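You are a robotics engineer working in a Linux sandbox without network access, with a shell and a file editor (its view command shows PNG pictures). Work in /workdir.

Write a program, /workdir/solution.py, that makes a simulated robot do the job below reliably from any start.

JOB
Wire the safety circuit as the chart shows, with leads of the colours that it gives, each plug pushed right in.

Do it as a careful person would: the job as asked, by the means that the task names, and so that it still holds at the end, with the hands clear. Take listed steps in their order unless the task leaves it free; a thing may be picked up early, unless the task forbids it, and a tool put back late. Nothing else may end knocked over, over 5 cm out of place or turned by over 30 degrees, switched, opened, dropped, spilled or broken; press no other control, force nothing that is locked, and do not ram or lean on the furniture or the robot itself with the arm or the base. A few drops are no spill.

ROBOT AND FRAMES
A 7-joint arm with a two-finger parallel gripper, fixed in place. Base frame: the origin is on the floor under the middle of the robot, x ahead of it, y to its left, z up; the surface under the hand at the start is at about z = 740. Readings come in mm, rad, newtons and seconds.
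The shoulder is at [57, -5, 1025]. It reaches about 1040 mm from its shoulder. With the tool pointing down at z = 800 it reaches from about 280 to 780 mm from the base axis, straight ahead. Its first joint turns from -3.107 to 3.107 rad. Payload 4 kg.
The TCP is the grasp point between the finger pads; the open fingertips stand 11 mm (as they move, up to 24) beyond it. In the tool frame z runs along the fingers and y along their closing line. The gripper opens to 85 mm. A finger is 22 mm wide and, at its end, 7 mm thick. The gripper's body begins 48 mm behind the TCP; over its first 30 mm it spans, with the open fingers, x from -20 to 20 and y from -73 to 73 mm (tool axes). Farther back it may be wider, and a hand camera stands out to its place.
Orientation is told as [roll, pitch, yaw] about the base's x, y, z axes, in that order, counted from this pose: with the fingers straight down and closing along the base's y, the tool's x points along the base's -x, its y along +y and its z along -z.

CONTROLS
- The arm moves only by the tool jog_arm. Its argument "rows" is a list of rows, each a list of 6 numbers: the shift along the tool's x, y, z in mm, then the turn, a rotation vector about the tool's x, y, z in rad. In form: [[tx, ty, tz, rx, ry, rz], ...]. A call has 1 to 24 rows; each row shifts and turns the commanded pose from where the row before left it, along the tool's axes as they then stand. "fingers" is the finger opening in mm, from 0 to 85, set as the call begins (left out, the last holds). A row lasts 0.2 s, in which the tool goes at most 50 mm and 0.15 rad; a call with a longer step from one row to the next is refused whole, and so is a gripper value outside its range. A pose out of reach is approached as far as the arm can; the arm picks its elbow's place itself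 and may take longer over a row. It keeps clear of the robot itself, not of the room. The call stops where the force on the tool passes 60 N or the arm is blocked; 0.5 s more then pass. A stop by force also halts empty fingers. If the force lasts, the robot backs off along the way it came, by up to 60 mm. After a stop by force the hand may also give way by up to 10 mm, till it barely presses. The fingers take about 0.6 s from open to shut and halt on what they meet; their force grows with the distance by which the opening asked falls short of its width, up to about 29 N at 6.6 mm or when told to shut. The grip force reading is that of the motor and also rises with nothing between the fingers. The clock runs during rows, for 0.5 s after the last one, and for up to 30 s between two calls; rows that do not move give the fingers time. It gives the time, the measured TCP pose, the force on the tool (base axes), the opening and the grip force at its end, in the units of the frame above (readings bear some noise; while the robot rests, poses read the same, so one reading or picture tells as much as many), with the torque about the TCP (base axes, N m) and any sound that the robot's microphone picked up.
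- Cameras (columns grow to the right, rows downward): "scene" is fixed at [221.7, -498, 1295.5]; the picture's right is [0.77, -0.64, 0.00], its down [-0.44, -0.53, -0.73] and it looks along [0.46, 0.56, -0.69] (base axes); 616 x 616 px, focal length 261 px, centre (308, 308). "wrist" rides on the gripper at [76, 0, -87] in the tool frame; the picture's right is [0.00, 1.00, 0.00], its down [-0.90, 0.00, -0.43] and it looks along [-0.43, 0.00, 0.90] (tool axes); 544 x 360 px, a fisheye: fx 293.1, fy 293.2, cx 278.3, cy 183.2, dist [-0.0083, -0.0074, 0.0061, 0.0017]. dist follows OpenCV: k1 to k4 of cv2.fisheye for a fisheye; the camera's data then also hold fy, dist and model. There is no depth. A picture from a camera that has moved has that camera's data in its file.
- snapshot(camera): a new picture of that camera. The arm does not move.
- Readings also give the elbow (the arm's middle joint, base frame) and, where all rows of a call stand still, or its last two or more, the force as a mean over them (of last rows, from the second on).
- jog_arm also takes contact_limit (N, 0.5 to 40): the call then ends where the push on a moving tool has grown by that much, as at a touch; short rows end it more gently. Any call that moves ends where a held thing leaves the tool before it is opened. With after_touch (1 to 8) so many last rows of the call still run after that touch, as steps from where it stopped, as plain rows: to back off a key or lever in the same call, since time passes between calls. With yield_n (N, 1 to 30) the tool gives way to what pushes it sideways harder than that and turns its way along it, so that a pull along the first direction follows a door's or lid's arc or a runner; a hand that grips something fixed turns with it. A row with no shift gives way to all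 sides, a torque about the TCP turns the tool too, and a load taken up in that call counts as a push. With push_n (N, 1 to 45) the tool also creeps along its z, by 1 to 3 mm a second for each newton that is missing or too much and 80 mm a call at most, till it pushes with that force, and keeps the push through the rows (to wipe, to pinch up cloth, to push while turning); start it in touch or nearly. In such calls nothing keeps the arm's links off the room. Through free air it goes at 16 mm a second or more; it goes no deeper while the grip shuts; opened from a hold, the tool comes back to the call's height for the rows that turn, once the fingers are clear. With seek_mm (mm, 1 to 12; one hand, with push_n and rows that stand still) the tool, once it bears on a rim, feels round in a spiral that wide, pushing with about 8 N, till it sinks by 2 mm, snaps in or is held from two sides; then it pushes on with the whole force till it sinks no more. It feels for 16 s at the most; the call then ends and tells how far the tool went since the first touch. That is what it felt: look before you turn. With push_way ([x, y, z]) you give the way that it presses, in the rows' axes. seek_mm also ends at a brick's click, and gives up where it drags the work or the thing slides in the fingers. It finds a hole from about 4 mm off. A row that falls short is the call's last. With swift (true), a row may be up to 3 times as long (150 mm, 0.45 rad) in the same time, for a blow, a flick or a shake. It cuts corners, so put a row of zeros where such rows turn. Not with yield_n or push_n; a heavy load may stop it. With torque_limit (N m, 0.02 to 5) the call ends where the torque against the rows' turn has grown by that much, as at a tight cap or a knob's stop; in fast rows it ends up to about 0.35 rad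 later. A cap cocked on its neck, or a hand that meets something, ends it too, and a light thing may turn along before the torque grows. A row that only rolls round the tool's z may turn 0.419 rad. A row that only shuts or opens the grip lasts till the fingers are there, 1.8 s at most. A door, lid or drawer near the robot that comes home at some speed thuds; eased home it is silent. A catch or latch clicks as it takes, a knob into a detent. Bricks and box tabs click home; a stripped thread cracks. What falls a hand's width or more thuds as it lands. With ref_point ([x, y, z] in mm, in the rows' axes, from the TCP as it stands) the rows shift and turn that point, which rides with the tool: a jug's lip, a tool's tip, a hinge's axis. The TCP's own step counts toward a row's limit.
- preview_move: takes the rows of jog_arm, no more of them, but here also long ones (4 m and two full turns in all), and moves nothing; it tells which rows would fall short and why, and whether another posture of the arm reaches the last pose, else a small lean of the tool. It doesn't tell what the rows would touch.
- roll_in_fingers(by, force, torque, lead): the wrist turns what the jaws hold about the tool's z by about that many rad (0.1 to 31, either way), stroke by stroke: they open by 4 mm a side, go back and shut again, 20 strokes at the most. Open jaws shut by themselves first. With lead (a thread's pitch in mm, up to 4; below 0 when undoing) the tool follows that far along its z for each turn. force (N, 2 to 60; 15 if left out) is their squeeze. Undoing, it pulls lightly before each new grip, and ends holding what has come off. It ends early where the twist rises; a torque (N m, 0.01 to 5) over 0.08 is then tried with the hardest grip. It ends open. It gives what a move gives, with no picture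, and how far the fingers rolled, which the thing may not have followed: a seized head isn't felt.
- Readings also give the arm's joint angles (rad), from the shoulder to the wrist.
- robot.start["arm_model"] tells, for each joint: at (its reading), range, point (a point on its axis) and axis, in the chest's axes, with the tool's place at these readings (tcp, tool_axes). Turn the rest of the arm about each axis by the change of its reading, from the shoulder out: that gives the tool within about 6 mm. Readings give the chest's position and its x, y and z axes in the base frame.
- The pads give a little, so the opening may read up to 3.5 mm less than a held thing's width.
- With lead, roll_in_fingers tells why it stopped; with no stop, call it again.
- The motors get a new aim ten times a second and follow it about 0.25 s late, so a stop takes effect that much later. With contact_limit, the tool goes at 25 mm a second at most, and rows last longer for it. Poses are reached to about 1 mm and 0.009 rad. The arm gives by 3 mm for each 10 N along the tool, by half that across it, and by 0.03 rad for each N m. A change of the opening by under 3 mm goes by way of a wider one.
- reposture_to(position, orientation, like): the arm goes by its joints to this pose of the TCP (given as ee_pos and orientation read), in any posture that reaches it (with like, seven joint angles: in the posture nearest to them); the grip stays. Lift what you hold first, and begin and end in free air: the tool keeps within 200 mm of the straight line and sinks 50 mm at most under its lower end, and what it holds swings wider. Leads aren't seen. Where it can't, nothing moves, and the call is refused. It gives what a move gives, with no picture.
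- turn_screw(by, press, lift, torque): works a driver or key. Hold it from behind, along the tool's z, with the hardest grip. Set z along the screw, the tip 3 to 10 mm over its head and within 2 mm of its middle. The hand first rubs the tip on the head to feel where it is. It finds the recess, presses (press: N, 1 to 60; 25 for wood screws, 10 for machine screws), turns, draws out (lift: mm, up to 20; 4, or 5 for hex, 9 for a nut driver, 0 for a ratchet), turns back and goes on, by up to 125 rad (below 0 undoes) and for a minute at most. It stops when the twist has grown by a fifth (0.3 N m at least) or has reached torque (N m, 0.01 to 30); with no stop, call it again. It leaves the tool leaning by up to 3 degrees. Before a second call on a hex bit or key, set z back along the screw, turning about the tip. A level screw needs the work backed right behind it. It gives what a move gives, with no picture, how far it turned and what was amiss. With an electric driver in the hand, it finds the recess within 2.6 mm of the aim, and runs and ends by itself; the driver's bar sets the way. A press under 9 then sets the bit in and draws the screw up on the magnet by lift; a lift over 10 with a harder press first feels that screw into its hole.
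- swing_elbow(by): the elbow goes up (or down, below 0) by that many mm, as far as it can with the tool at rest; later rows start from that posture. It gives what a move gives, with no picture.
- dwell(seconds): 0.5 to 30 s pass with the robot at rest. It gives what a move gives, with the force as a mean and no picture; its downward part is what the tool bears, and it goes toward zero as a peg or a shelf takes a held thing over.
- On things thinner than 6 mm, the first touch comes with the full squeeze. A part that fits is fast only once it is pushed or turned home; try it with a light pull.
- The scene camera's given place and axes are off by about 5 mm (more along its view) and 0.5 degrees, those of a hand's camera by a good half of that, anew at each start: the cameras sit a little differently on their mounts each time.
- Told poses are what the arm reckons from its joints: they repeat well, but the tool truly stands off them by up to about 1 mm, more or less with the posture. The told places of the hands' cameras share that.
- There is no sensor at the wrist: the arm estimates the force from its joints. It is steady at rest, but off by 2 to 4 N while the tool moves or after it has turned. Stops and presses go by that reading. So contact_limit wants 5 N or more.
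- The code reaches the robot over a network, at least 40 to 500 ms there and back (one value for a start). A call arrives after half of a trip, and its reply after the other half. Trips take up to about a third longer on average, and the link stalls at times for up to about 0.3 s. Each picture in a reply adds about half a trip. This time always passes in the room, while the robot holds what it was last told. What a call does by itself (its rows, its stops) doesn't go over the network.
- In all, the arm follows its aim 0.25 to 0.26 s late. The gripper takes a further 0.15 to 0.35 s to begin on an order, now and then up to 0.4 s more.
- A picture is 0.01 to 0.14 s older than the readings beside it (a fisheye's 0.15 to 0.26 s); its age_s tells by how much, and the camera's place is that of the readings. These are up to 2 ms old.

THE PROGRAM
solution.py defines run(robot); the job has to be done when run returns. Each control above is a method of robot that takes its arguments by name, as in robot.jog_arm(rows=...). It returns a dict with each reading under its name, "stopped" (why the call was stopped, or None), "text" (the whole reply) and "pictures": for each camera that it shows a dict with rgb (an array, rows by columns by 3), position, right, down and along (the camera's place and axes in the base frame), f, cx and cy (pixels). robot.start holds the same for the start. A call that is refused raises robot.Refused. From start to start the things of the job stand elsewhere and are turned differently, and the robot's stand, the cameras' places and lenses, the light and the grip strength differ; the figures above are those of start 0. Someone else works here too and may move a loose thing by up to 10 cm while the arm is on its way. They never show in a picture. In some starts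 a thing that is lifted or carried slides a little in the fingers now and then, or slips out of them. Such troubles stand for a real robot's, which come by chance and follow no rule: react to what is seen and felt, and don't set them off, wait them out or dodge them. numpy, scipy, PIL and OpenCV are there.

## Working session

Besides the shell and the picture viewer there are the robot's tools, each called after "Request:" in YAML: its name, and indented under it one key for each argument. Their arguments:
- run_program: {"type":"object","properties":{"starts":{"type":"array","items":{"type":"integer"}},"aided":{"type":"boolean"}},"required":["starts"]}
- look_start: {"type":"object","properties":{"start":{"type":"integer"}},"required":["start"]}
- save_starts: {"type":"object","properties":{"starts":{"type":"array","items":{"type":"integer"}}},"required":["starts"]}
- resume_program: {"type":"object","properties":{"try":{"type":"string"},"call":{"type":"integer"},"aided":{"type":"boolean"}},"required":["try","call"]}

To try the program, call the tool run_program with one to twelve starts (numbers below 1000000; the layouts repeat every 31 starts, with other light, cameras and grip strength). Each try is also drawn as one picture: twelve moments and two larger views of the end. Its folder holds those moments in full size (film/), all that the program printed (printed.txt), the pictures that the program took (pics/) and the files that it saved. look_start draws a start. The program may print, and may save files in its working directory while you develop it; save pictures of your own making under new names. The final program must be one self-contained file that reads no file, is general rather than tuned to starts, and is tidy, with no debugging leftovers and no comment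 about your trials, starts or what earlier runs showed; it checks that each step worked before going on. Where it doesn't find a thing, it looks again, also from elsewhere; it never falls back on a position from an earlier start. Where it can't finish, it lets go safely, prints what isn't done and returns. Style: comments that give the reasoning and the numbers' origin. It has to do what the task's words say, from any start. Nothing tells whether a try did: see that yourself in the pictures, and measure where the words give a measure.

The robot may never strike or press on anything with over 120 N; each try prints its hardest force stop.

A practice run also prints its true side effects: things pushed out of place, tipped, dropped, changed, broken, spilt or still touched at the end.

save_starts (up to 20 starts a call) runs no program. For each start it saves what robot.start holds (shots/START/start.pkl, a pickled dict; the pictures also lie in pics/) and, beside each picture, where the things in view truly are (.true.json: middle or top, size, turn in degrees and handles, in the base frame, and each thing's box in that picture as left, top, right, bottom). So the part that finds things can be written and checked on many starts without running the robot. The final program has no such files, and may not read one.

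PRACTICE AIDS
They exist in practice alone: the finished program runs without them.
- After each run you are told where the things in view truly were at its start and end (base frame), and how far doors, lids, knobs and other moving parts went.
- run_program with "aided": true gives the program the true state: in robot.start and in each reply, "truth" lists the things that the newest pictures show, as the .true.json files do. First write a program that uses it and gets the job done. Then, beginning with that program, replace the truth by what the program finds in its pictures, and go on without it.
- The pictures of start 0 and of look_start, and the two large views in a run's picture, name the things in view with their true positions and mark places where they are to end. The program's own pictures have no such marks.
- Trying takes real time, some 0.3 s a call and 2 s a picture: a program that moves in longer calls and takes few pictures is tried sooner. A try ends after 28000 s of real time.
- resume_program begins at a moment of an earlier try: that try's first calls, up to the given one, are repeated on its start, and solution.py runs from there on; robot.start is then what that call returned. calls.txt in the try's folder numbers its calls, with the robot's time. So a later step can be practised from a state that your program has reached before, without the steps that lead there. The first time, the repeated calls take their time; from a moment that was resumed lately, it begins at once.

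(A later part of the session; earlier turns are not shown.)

View /workdir/v/a.png

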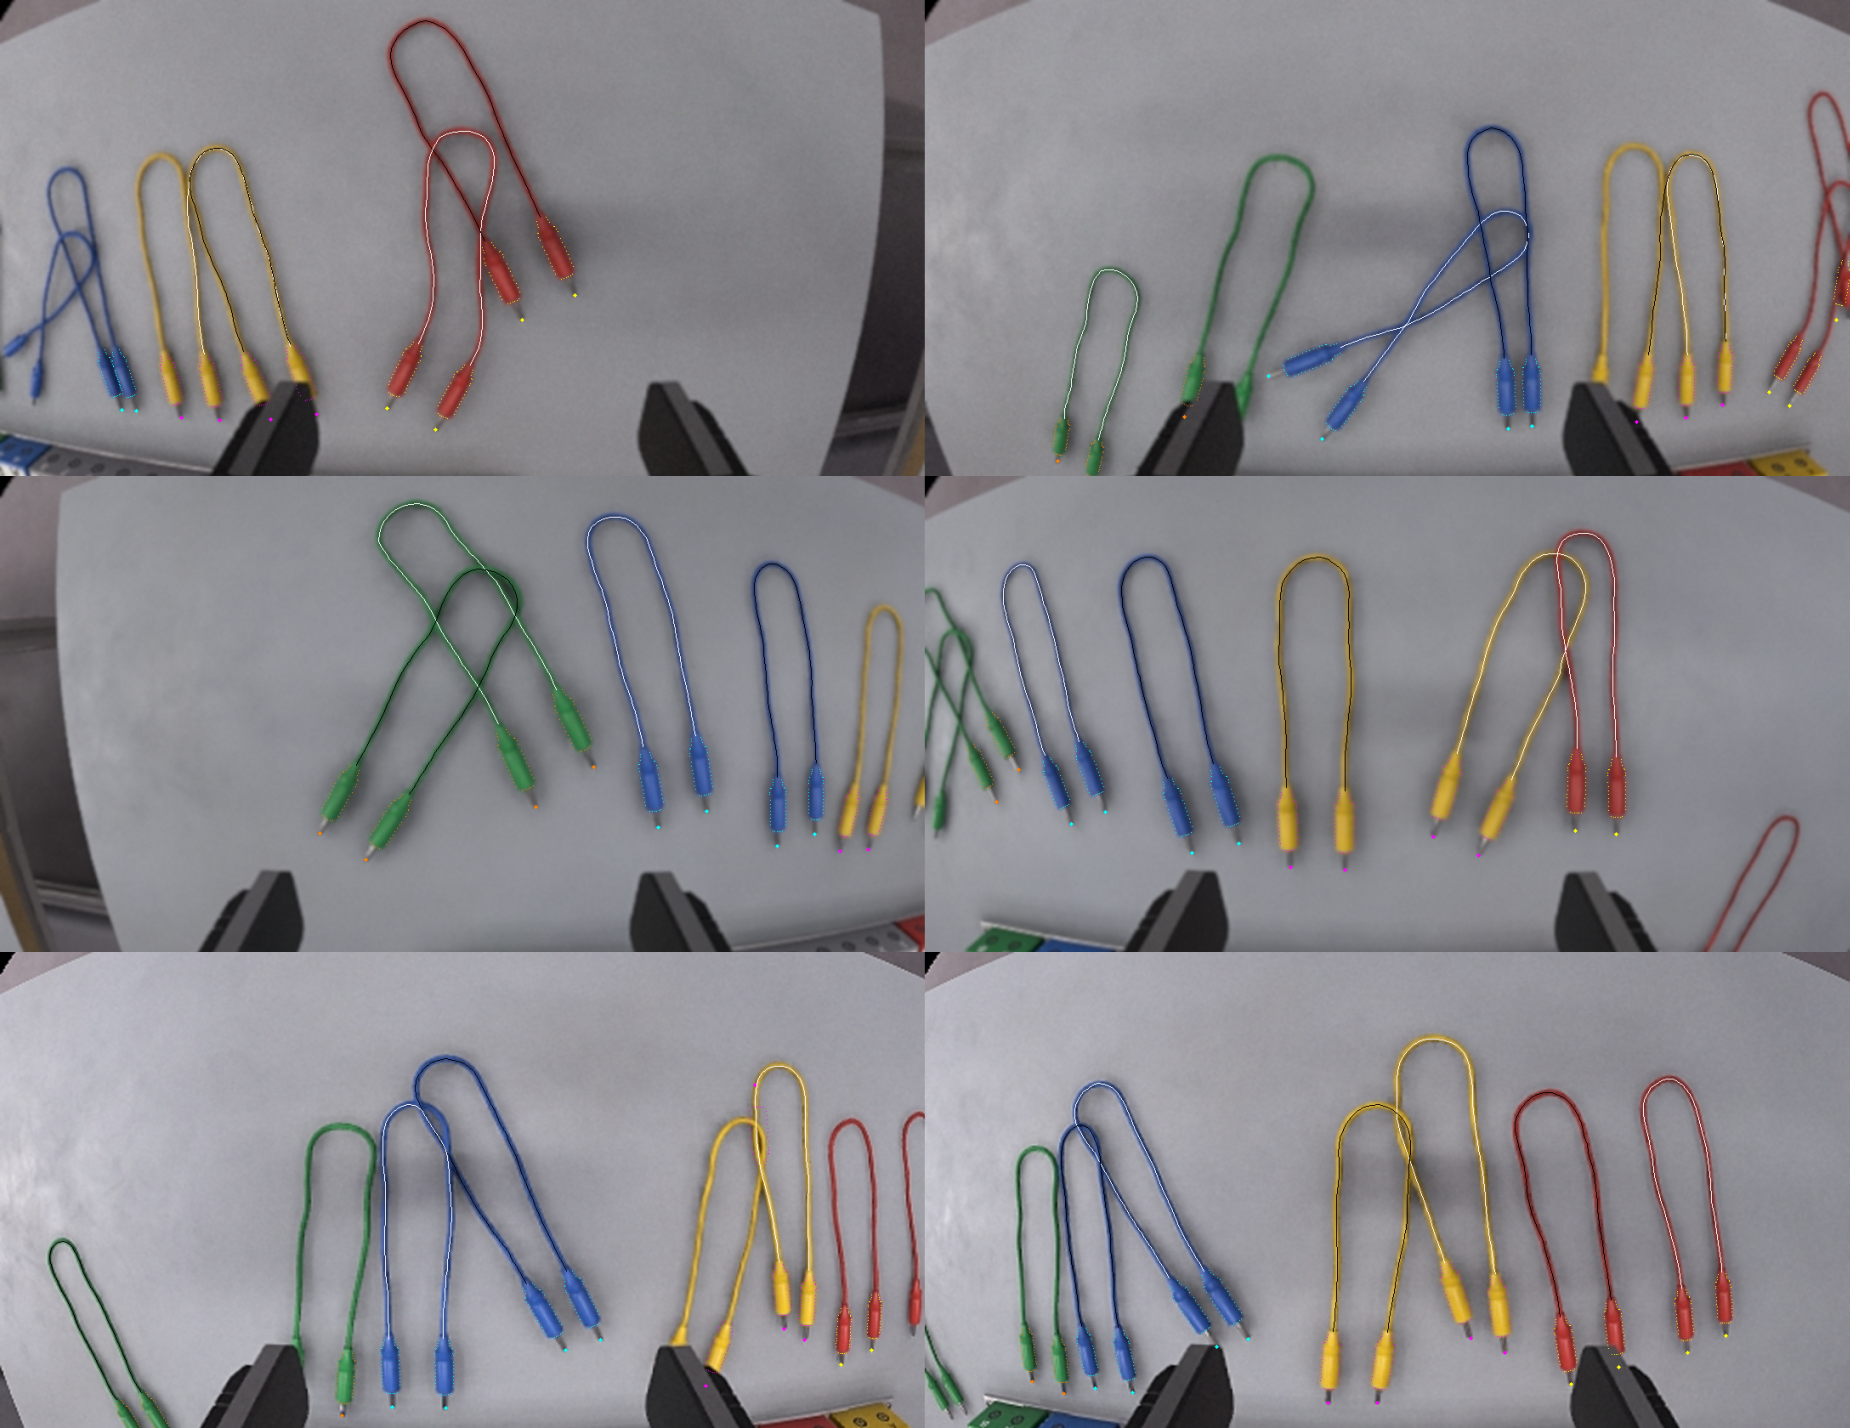

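```bash
cd /workdir && ls -la . src runs && cat src/p1_base.py src/p2_arm.py
```

```text
.:
total 96
drwxr-xr-x  8 agent agent  4096 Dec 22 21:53 .
drwxr-xr-x 22 root  root   4096 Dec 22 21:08 ..
-rw-r--r--  1 agent agent  2253 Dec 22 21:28 ba0.py
-rw-r--r--  1 agent agent  1622 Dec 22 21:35 base.py
-rw-r--r--  1 agent agent   992 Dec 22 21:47 cal.pkl
-rw-r--r--  1 agent agent  1877 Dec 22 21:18 cam.py
-rw-r--r--  1 agent agent  2068 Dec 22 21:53 dev.py
-rw-r--r--  1 agent agent  1994 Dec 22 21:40 m1.py
-rw-r--r--  1 agent agent  1762 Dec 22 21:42 m2.py
drwxr-xr-x  2 agent agent  4096 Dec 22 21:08 pics
drwxr-xr-x 12 agent agent  4096 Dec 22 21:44 runs
drwxr-xr-x 18 agent agent  4096 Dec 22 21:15 shots
-rw-r--r--  1 agent agent 21970 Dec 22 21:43 solution.py
drwxr-xr-x  2 agent agent  4096 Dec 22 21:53 src
drwxr-xr-x  3 agent agent  4096 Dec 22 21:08 start0
-rw-r--r--  1 agent agent  1175 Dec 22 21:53 t1.py
drwxr-xr-x  2 agent agent  4096 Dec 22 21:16 v
-rw-r--r--  1 agent agent   176 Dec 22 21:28 x0.npy

runs:
total 48
drwxr-xr-x 12 agent agent 4096 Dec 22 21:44 .
drwxr-xr-x  8 agent agent 4096 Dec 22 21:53 ..
drwxr-xr-x  4 agent agent 4096 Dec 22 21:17 002_start0
drwxr-xr-x  4 agent agent 4096 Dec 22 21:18 003_start0
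drwxr-xr-x  4 agent agent 4096 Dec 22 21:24 004_start0
drwxr-xr-x  4 agent agent 4096 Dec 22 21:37 005_start0
drwxr-xr-x  4 agent agent 4096 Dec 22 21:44 006_start0
drwxr-xr-x  4 agent agent 4096 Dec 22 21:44 006_start1
drwxr-xr-x  4 agent agent 4096 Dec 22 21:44 006_start10
drwxr-xr-x  4 agent agent 4096 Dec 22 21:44 006_start13
drwxr-xr-x  4 agent agent 4096 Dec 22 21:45 006_start3
drwxr-xr-x  4 agent agent 4096 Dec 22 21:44 006_start9

src:
total 52
drwxr-xr-x 2 agent agent  4096 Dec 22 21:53 .
drwxr-xr-x 8 agent agent  4096 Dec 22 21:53 ..
-rw-r--r-- 1 agent agent  1312 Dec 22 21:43 hook.py
-rw-r--r-- 1 agent agent  6616 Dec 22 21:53 p1_base.py
-rw-r--r-- 1 agent agent  5232 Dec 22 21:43 p2_arm.py
-rw-r--r-- 1 agent agent  9681 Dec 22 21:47 p3_board.py
-rw-r--r-- 1 agent agent 11388 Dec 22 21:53 p4_leads.py
"""Wire the safety circuit: read the chart, then plug the leads in one by one.

All lengths are in mm and all angles in rad, in the robot's base frame.
"""
import itertools
from dataclasses import dataclass

import cv2
import numpy as np
from scipy import ndimage
from scipy.optimize import least_squares
from scipy.spatial import cKDTree
from scipy.spatial.transform import Rotation

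# The shapes below were measured in calibrated pictures of the wrist camera.

# The board: its sockets from left to right, and how far left of its middle each one is.
SOCKET_NAMES = ["STOP A", "STOP B", "GATE A", "GATE B", *"12345678",
                "RESET A", "RESET B", "LAMP A", "LAMP B"]
SOCKET_LEFT = np.array([289, 255, 202, 168, 119, 85, 51, 17,
                        -17, -51, -85, -119, -168, -202, -255, -289], float)
SOCKET_HEIGHT = 34.0        # over the table
MODULE_HEIGHT = 60.0
BOARD_HALF_WIDTH = 332.0    # of its base plate
MODULE_LEFT = {"yellow": 272, "red": 185, "blue": -185, "green": -272}

# A plug, along its axis from where the cable enters: boot, barrel, pin.
BARREL_START, BARREL_END, PIN_END = 10.0, 43.0, 59.0
BARREL_MIDDLE = (BARREL_START + BARREL_END) / 2
PLUG_RADIUS = 6.5
CABLE_RADIUS = 2.0
CABLE_LENGTH = 330.0

# Hue (degrees) and saturation of the leads, once the table is balanced to grey.
COLOURS = {"red": (3, 0.68), "yellow": (44, 0.73), "blue": (219, 0.64), "green": (133, 0.54)}

# The arm, from its arm_model, and the gripper.
UPPER_ARM, FOREARM, WRIST_TO_TCP = 421.0, 314.0, 310.0
FINGER_TIP = 24.1           # beyond the TCP when nearly shut, found by touching the table
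FINGER_HALF_WIDTH = 11.0
FINGER_THICKNESS = 7.0
OPEN = 85

UP = np.array([0.0, 0.0, 1.0])


class Setback(Exception):
    """A step did not work, but may after a fresh look."""


class GiveUp(Exception):
    """The job cannot go on."""


def unit(v):
    return v / np.maximum(np.linalg.norm(v, axis=-1, keepdims=True), 1e-9)


def wrap(angle):
    return (angle + np.pi) % (2 * np.pi) - np.pi


def heading(yaw, climb=0.0):
    return np.array([np.cos(yaw) * np.cos(climb), np.sin(yaw) * np.cos(climb), np.sin(climb)])


def tool_axes(yaw=0.0, lean=0.0, roll=0.0):
    """The tool's axes as columns; with lean the fingers point ahead of straight down."""
    return Rotation.from_euler("xyz", [roll, -lean, yaw]).as_matrix() @ np.diag([-1.0, 1.0, -1.0])


def sample(image, uv, outside=0.0):
    """Bilinear samples of a one-channel image at (column, row) places."""
    return ndimage.map_coordinates(image, [uv[..., 1], uv[..., 0]], order=1, cval=outside)


def peak_offset(before, peak, after):
    """Where the parabola through three neighbouring samples has its top."""
    return (before - after) / (2 * min(before - 2 * peak + after, -1e-9))


# ---------------------------------------------------------------- pictures

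class Shot:
    """A picture of the wrist camera with its fisheye model."""

    def __init__(self, data, gap, mount_error):
        self.rgb = np.asarray(data["rgb"], np.float32)
        self.value = self.rgb.max(axis=2)
        self.gap = gap
        self.focal = np.array([data["f"], data.get("fy", data["f"])])
        self.centre = np.array([data["cx"], data["cy"]])
        self.distortion = np.array([*data["dist"][::-1], 1.0])
        self.told_origin = np.array(data["position"], float)
        u, _, vt = np.linalg.svd([data["right"], data["down"], data["along"]])
        self.told_axes = u @ vt
        self.correct(mount_error)
        self.cover = self._colour_cover()
        self.coloured = sum(self.cover.values())
        # The gripper is black and has no fine parts.
        dark = (self.value < 0.42 * np.median(self.value)) & (self.coloured < 0.5)
        self.hidden = ndimage.binary_dilation(ndimage.binary_opening(dark, iterations=4),
                                              iterations=8).astype(np.float32)

    def correct(self, mount_error):
        """Apply the camera's shift and turn on its mount (six numbers, in its own axes)."""
        self.origin = self.told_origin + mount_error[:3] @ self.told_axes
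        self.axes = Rotation.from_rotvec(mount_error[3:]).as_matrix() @ self.told_axes

    def _colour_cover(self):
        """For each lead colour, the share of each pixel that has this colour."""
        grey = (self.value - self.rgb.min(axis=2) < 0.25 * self.value) & (self.value > 70)
        cast = np.median(unit(self.rgb[grey]), axis=0) if grey.any() else np.ones(3)
        balanced = (self.rgb * cast.mean() / cast).astype(np.float32)
        hue, saturation, value = cv2.split(cv2.cvtColor(balanced, cv2.COLOR_RGB2HSV))
        # Near black, saturation is only grain.
        saturation *= np.minimum(value / 45, 1)
        cover = {}
        for name, (own_hue, own_saturation) in COLOURS.items():
            near = np.clip((24 - np.abs((hue - own_hue + 180) % 360 - 180)) / 8, 0, 1)
            cover[name] = near * np.clip((saturation - 0.08) / (own_saturation - 0.14), 0, 1)
        return cover

    def project(self, points):
        q = (np.asarray(points, float) - self.origin) @ self.axes.T
        radius = np.maximum(np.hypot(q[..., 0], q[..., 1]), 1e-9)
        angle = np.arctan2(radius, q[..., 2])
        bent = angle * np.polyval(self.distortion, angle ** 2)
        return q[..., :2] * (bent / radius)[..., None] * self.focal + self.centre

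    def rays(self, pixels):
        m = (np.asarray(pixels, float) - self.centre) / self.focal
        angle = bent = np.linalg.norm(m, axis=-1, keepdims=True)
        for _ in range(5):
            angle = bent / np.polyval(self.distortion, angle ** 2)
        return np.concatenate([unit(m) * np.sin(angle), np.cos(angle)], axis=-1) @ self.axes

    def on_level(self, pixels, z):
        rays = self.rays(pixels)
        return self.origin + rays * (z - self.origin[2]) / rays[..., 2:]

    def shows(self, points, margin=4):
        uv = self.project(points)
        size = np.array(self.value.shape[::-1])
        return np.all((uv > margin) & (uv < size - 1 - margin), axis=-1)

    def flatten(self, images, points, outside=0.0):
        """Resample images of this shot on a grid of points in space."""
        uv = self.project(points).astype(np.float32)
        return [cv2.remap(image, uv[..., 0], uv[..., 1], cv2.INTER_LINEAR, borderValue=outside)
                for image in images]


def grid(origin, row_axis, rows, column_axis, columns):
    """Points of a plane: origin + rows[i] * row_axis + columns[j] * column_axis."""
    return (origin + np.asarray(rows)[:, None, None] * row_axis
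            + np.asarray(columns)[None, :, None] * column_axis)


# ---------------------------------------------------------------- the arm

class Arm:
    """Moves to poses in the base frame and takes pictures."""

    def __init__(self, robot):
        self.robot = robot
        self.shoulder = (np.array(robot.start["chest position"], float)
                         + robot.start["arm_model"]["point"][1])
        self.mount_error = np.zeros(6)
        self._mounts = []
        self._note(robot.start)
        self._aim = self.position, self.axes

    def _note(self, reply):
        self.reply = reply
        self.position = np.array(reply["ee_pos"], float)
        roll, pitch, yaw = reply["orientation"]
        self.axes = tool_axes(yaw, -pitch, roll)
        self.force = np.array(reply["ft_force"], float)
        self.gap = float(reply["finger_gap"])
        self.side = 1 if reply["joint angles"][6] > 0 else -1

    def _rows(self, poses, step):
        """Rows through the poses; the last ones are shorter, so that the arm ends at rest."""
        rows = []
        position, axes = self._aim
        for index, (goal, goal_axes) in enumerate(poses):
            shift, turn = goal - position, Rotation.from_matrix(axes.T @ goal_axes).as_rotvec()
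            need = max(np.linalg.norm(shift) / step, np.linalg.norm(turn) / 0.14, 0.01)
            shares = [1.0] * int(np.ceil(need))
            if index == len(poses) - 1 and np.linalg.norm(shift) / len(shares) > 10:
                shares += [0.5, 0.15]
            for share in np.array(shares) / sum(shares):
                rows.append([*(share * shift @ axes).tolist(), *(share * turn).tolist()])
                axes = axes @ Rotation.from_rotvec(share * turn).as_matrix()
            position = goal
        return rows

    def follow(self, poses, step=45, wait=0, pressing=False, **options):
        """Go through (position, axes) poses. Returns False if the call was stopped.

        Rows count from the commanded pose. In free air that is taken to be the measured one,
        which keeps errors from adding up; when pressing, it lies beyond it.
        """
        rows = self._rows(poses, step) + [[0.0] * 6] * wait
        self.heard = ""
        for first in range(0, len(rows), 24):
            self._note(self.robot.jog_arm(rows=rows[first:first + 24], **options))
            self.heard += str(self.reply.get("heard") or "")
            if self.reply["stopped"]:
                self._aim = self.position, self.axes
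                return False
        self._aim = poses[-1]
        if not pressing and np.linalg.norm(self.force) < 4:
            self._aim = self.position, self.axes
        return True

    def move(self, position, axes=None, **options):
        return self.follow([(position, self._aim[1] if axes is None else axes)], **options)

    def set_fingers(self, gap):
        self.follow([self._aim], wait=1, pressing=True, fingers=gap)

    def look(self):
        shot = Shot(self.robot.snapshot(camera="wrist")["pictures"]["wrist"], self.gap,
                    self.mount_error)
        # The camera's axes are told more finely than the tool's, so the tool's are taken from
        # them, by way of the mean turn between the two.
        self._mounts.append(shot.told_axes @ self.axes)
        u, _, vt = np.linalg.svd(np.sum(self._mounts, axis=0))
        shot.tool = self.position, shot.told_axes.T @ u @ vt
        return shot

    def stretch(self, position, axes):
        """The distance from the shoulder to the wrist."""
        return np.linalg.norm(position - WRIST_TO_TCP * axes[:, 2] - self.shoulder)

    def swing(self, position, axes, side):
        """How far the elbow has to swing from upright for this pose (inf: out of reach).

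        With the camera toward the robot, the last joint is near an end of its range, the one or
        the other (side). It stops 0.09 short of half a turn, and the elbow makes up the rest.
        """
        line = position - WRIST_TO_TCP * axes[:, 2] - self.shoulder
        length = np.linalg.norm(line)
        if not 260 < length < UPPER_ARM + FOREARM - 12:
            return np.inf
        corner = np.arccos((FOREARM ** 2 + length ** 2 - UPPER_ARM ** 2) / (2 * FOREARM * length))
        level = unit(np.cross(UP, line))
        swings = np.linspace(-1.4, 1.4, 57)[:, None]
        elbow_way = np.cos(swings) * np.cross(unit(line), level) + np.sin(swings) * level
        forearm = (np.cos(corner) * unit(line) - np.sin(corner) * elbow_way) @ axes
        from_end = -side * np.arctan2(-forearm[:, 1], -forearm[:, 0])
        good = (from_end > 0.13) & (from_end < 3.0)
        return np.abs(swings[good]).min() if good.any() else np.inf

    def change_side(self):
        """Unwind the wrist to the other end of its range. The hand must be empty and high."""
        reach = self.position - self.shoulder
        bearing = float(np.arctan2(reach[1], reach[0]))
        side = -self.side
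        self._note(self.robot.reposture_to(
            position=self.position.tolist(), orientation=[0.0, 0.0, bearing - 0.3 * side],
            like=[bearing, 0.5, 0.0, 1.5, 0.0, 1.1, (np.pi - 0.3) * side]))
        self._aim = self.position, self.axes
        if self.side != side:
            raise Setback("the wrist did not unwind")
```

```bash
cd /workdir && cat src/p3_board.py
```

```text
# ---------------------------------------------------------------- the board and the chart

class Board:
    """The row of modules; its origin is on the socket faces, at the middle of the socket row."""

    def __init__(self, origin, yaw):
        self.origin, self.yaw = np.array(origin, float), float(yaw)
        self.inward, self.left = heading(yaw), heading(yaw + np.pi / 2)
        self.table = self.origin[2] - SOCKET_HEIGHT
        self.sockets = self.origin + SOCKET_LEFT[:, None] * self.left

    def point(self, inward, left, height):
        return self.origin + inward * self.inward + left * self.left + (height - SOCKET_HEIGHT) * UP

    def local(self, points):
        """Coordinates as point() takes them."""
        axes = np.array([self.inward, self.left, UP])
        return (points - self.origin) @ axes.T + SOCKET_HEIGHT * UP


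def find_board(shot, table):
    """Find the board roughly by its modules: coloured front, white label, coloured top."""
    cell = 3.0
    reach = np.arange(-200, 201) * cell
    inward, left = np.meshgrid(np.arange(31) * cell, np.arange(-115, 116) * cell, indexing="ij")
    middle = shot.on_level(shot.centre, table)
    # Height, span from the front, and sign of each part's colour.
    parts = [(48, (0, 3), 1), (MODULE_HEIGHT, (5, 35), -1), (MODULE_HEIGHT, (42, 78), 1)]
    best_score, best = 0.0, None
    for yaw in np.radians(np.arange(-30, 31, 2)):
        points = grid(middle, heading(yaw), reach[70:-70], heading(yaw + np.pi / 2), reach)
        score = 0
        for height, (near, far), sign in parts:
            covers = shot.flatten([shot.cover[name] for name in MODULE_LEFT], points + height * UP)
            for cover, own_left in zip(covers, MODULE_LEFT.values()):
                patch = np.float32((np.abs(left - own_left) < 40) & (inward >= near) & (inward <= far))
                score = score + sign * cv2.matchTemplate(cover, patch / patch.sum(), cv2.TM_CCORR)
        i, j = np.unravel_index(score.argmax(), score.shape)
        if score[i, j] > best_score:
            best_score, best = score[i, j], Board(points[i, j + 115] + SOCKET_HEIGHT * UP, yaw)
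    # A module in full view scores about 1.6.
    return best if best_score > len(MODULE_LEFT) else None


def find_sockets(shot, board, search):
    """Pixels of the sockets' middles, by index, sought within search of where board has them."""
    cell = 1 / 3
    radius = np.hypot(*np.meshgrid(*[np.arange(-28, 29) * cell] * 2))
    # A socket is a dark hole inside a dark ring.
    light = ((radius > 2.4) & (radius < 4.6)) | (radius > 7.5)
    pattern = cv2.GaussianBlur(light.astype(np.float32), (0, 0), 1.7)
    half = int(search / cell)
    offsets = np.arange(-half - 28, half + 29) * cell
    found = {}
    for index, socket in enumerate(board.sockets):
        if not shot.shows(socket, margin=20):
            continue
        face, = shot.flatten([shot.value], grid(socket, UP, offsets, board.left, offsets))
        score = cv2.matchTemplate(face, pattern, cv2.TM_CCOEFF_NORMED)
        i, j = np.unravel_index(score.argmax(), score.shape)
        if score[i, j] > 0.72 and 0 < i < 2 * half and 0 < j < 2 * half:
            up = i - half + peak_offset(*score[i - 1:i + 2, j])
            left = j - half + peak_offset(*score[i, j - 1:j + 2])
            found[index] = shot.project(socket + cell * (up * UP + left * board.left))
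    return found


def find_pad_edges(shots):
    """Points on the open pads' outline: where they are, where they show, and the edges' normals."""
    shot = shots[0]
    # The dark fingers stay put in the picture while the background changes.
    lightest = np.max([each.value / np.median(each.value) for each in shots], axis=0).clip(0, 1)
    edges = [((-6, 42.5, 10.8), (5, 42.5, 10.8)),           # the pad's end, in the tool's axes
             ((-10.2, 42.5, 6), (-10.2, 42.5, -10)),        # its far side
             ((11, 44.5, 7.0), (11, 48, 7.0))]              # its near corner
    position, axes = shot.tool
    points = np.array([np.linspace(*edge, 6) * [1, side, 1] for edge in edges for side in (1, -1)])
    points = position + points @ axes.T
    pixels = shot.project(points)
    normals = unit(np.gradient(pixels, axis=1))[..., ::-1] * [1, -1]
    offsets = np.arange(-7, 7, 0.1)
    profiles = sample(lightest, pixels[:, :, None] + offsets[:, None] * normals[:, :, None])
    steepness = np.abs(ndimage.gaussian_filter1d(profiles, 7, order=1))
    found = pixels + offsets[steepness.argmax(axis=-1), None] * normals
    return points, found, normals


def calibrate(shots, board):
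    """Fit the board's pose and the camera's error on its mount to the sockets and the pads."""
    guess = np.r_[np.zeros(6), board.origin, board.yaw, np.zeros(3 * len(shots))]
    # The pads are so near that they can only be found once the mount is roughly known.
    for search, pad_weight in ((14, 0), (5, 2), (5, 2)):
        seen = [find_sockets(shot, board, search) for shot in shots]
        pad_points, pad_pixels, pad_normals = find_pad_edges(shots)

        def misfit(x):
            sockets = Board(x[6:9], x[9]).sockets
            # The mount is off by about 3 mm and 0.3 degrees, each told pose by some tenths of a mm.
            parts = [x[:3] / 4, x[3:6] / 0.007, x[10:] / 0.3]
            for shot, found, slip in zip(shots, seen, x[10:].reshape(-1, 3)):
                shot.correct(x[:6])
                if found:
                    pixels = shot.project(sockets[list(found)] + slip)
                    parts.append((pixels - list(found.values())).ravel() / 0.2)
            off_edge = np.sum((shots[0].project(pad_points) - pad_pixels) * pad_normals, axis=-1)
            return np.concatenate(parts + [pad_weight * off_edge.ravel()])

        guess = least_squares(misfit, guess, loss="soft_l1", x_scale="jac").x
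        errors = misfit(guess)
        board = Board(guess[6:9], guess[9])
    if sum(len(found) >= 3 for found in seen) < 4 or np.median(np.abs(errors)) > 2:
        return None
    return board, guess[:6]


def find_chart(shot, table):
    """The chart's frame (origin, right, up), from the eight colour swatches of its list.

    They stand in two columns 205.4 apart and four rows 28.55 apart, the lowest 27 over the table,
    on a card that leans back by 30 degrees. The origin is the lower left swatch.
    """
    swatches = np.array(list(itertools.product((0, 205.4), 28.55 * np.arange(4))))

    def frame(x):
        return x[:3], heading(x[3] - np.pi / 2), heading(x[3], x[4])

    def pixels(x):
        origin, right, up = frame(x)
        return shot.project(origin + swatches @ [right, up])

    blobs = []
    for cover in shot.cover.values():
        _, _, stats, middles = cv2.connectedComponentsWithStats((cover > 0.6).astype(np.uint8))
        area, box = stats[:, 4], stats[:, 2] * stats[:, 3]
        blobs += list(middles[(area > 25) & (area < 900) & (area > 0.5 * box)])
    if len(blobs) < len(swatches):
        return None
    blobs, slope = np.array(blobs), np.pi / 3
    tree = cKDTree(blobs)
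    guesses = []
    for left, right in itertools.permutations(shot.on_level(blobs, table + 27), 2):
        if abs(np.linalg.norm(right - left) - swatches[-1, 0]) < 12:
            guesses.append(np.r_[left, np.arctan2(*(right - left)[1::-1]) + np.pi / 2, slope])
    if not guesses:
        return None
    guess = min(guesses, key=lambda x: tree.query(pixels(x))[0].sum())
    matched = blobs[tree.query(pixels(guess))[1]]
    fit = least_squares(lambda x: np.r_[(pixels(x) - matched).ravel(), (x[4] - slope) / 0.01],
                        guess, x_scale="jac")
    return frame(fit.x) if np.abs(fit.fun).max() < 2 else None


def read_chart(shot, table):
    """The chart's wires as (colour, left socket, right socket), or None if it is not all plain.

    Its diagram shows the socket row at a scale of 0.637. Each wire goes down from one terminal,
    across, and up to the other.
    """
    chart = find_chart(shot, table)
    if chart is None:
        return None
    origin, right, up = chart
    points = grid(origin + 185 * up + 180 * right, -up, np.arange(90), right, np.arange(-200, 201))
    terminals = np.round(200 - 0.637 * SOCKET_LEFT).astype(int)
    candidates = []
    for colour, cover in zip(shot.cover, shot.flatten(shot.cover.values(), points)):
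        # The card is cream: only what is more coloured than its surroundings is a line.
        line = cv2.morphologyEx(cover, cv2.MORPH_TOPHAT, np.ones((13, 13)))
        line = cv2.dilate((line > 0.2).astype(np.float32), np.ones((5, 5)))
        legs = np.cumsum(line, axis=0) / np.arange(1, len(line) + 1)[:, None]
        below = np.roll(ndimage.uniform_filter1d(line, 11, axis=0), -10, axis=0)
        for a, b in itertools.combinations(range(len(terminals)), 2):
            first, last = terminals[a], terminals[b]
            drawn = np.minimum(line[:, first:last].mean(axis=1), legs[:, [first, last]].min(axis=1))
            # A line that runs on past a corner is some other wire's, crossing there.
            runs_on = np.maximum.reduce([below[:, first], below[:, last],
                                         line[:, first - 15:first - 4].mean(axis=1),
                                         line[:, last + 5:last + 16].mean(axis=1)])
            score = (drawn - runs_on)[8:-10].max()
            candidates.append((score, colour, a, b))
    wires, taken = [], set()
    for score, colour, a, b in sorted(candidates, reverse=True):
        if score > 0.6 and not taken & {a, b}:
            wires.append((colour, a, b))
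            taken |= {a, b}
    return sorted(wires, key=lambda wire: wire[1]) if len(taken) == len(terminals) else None
```

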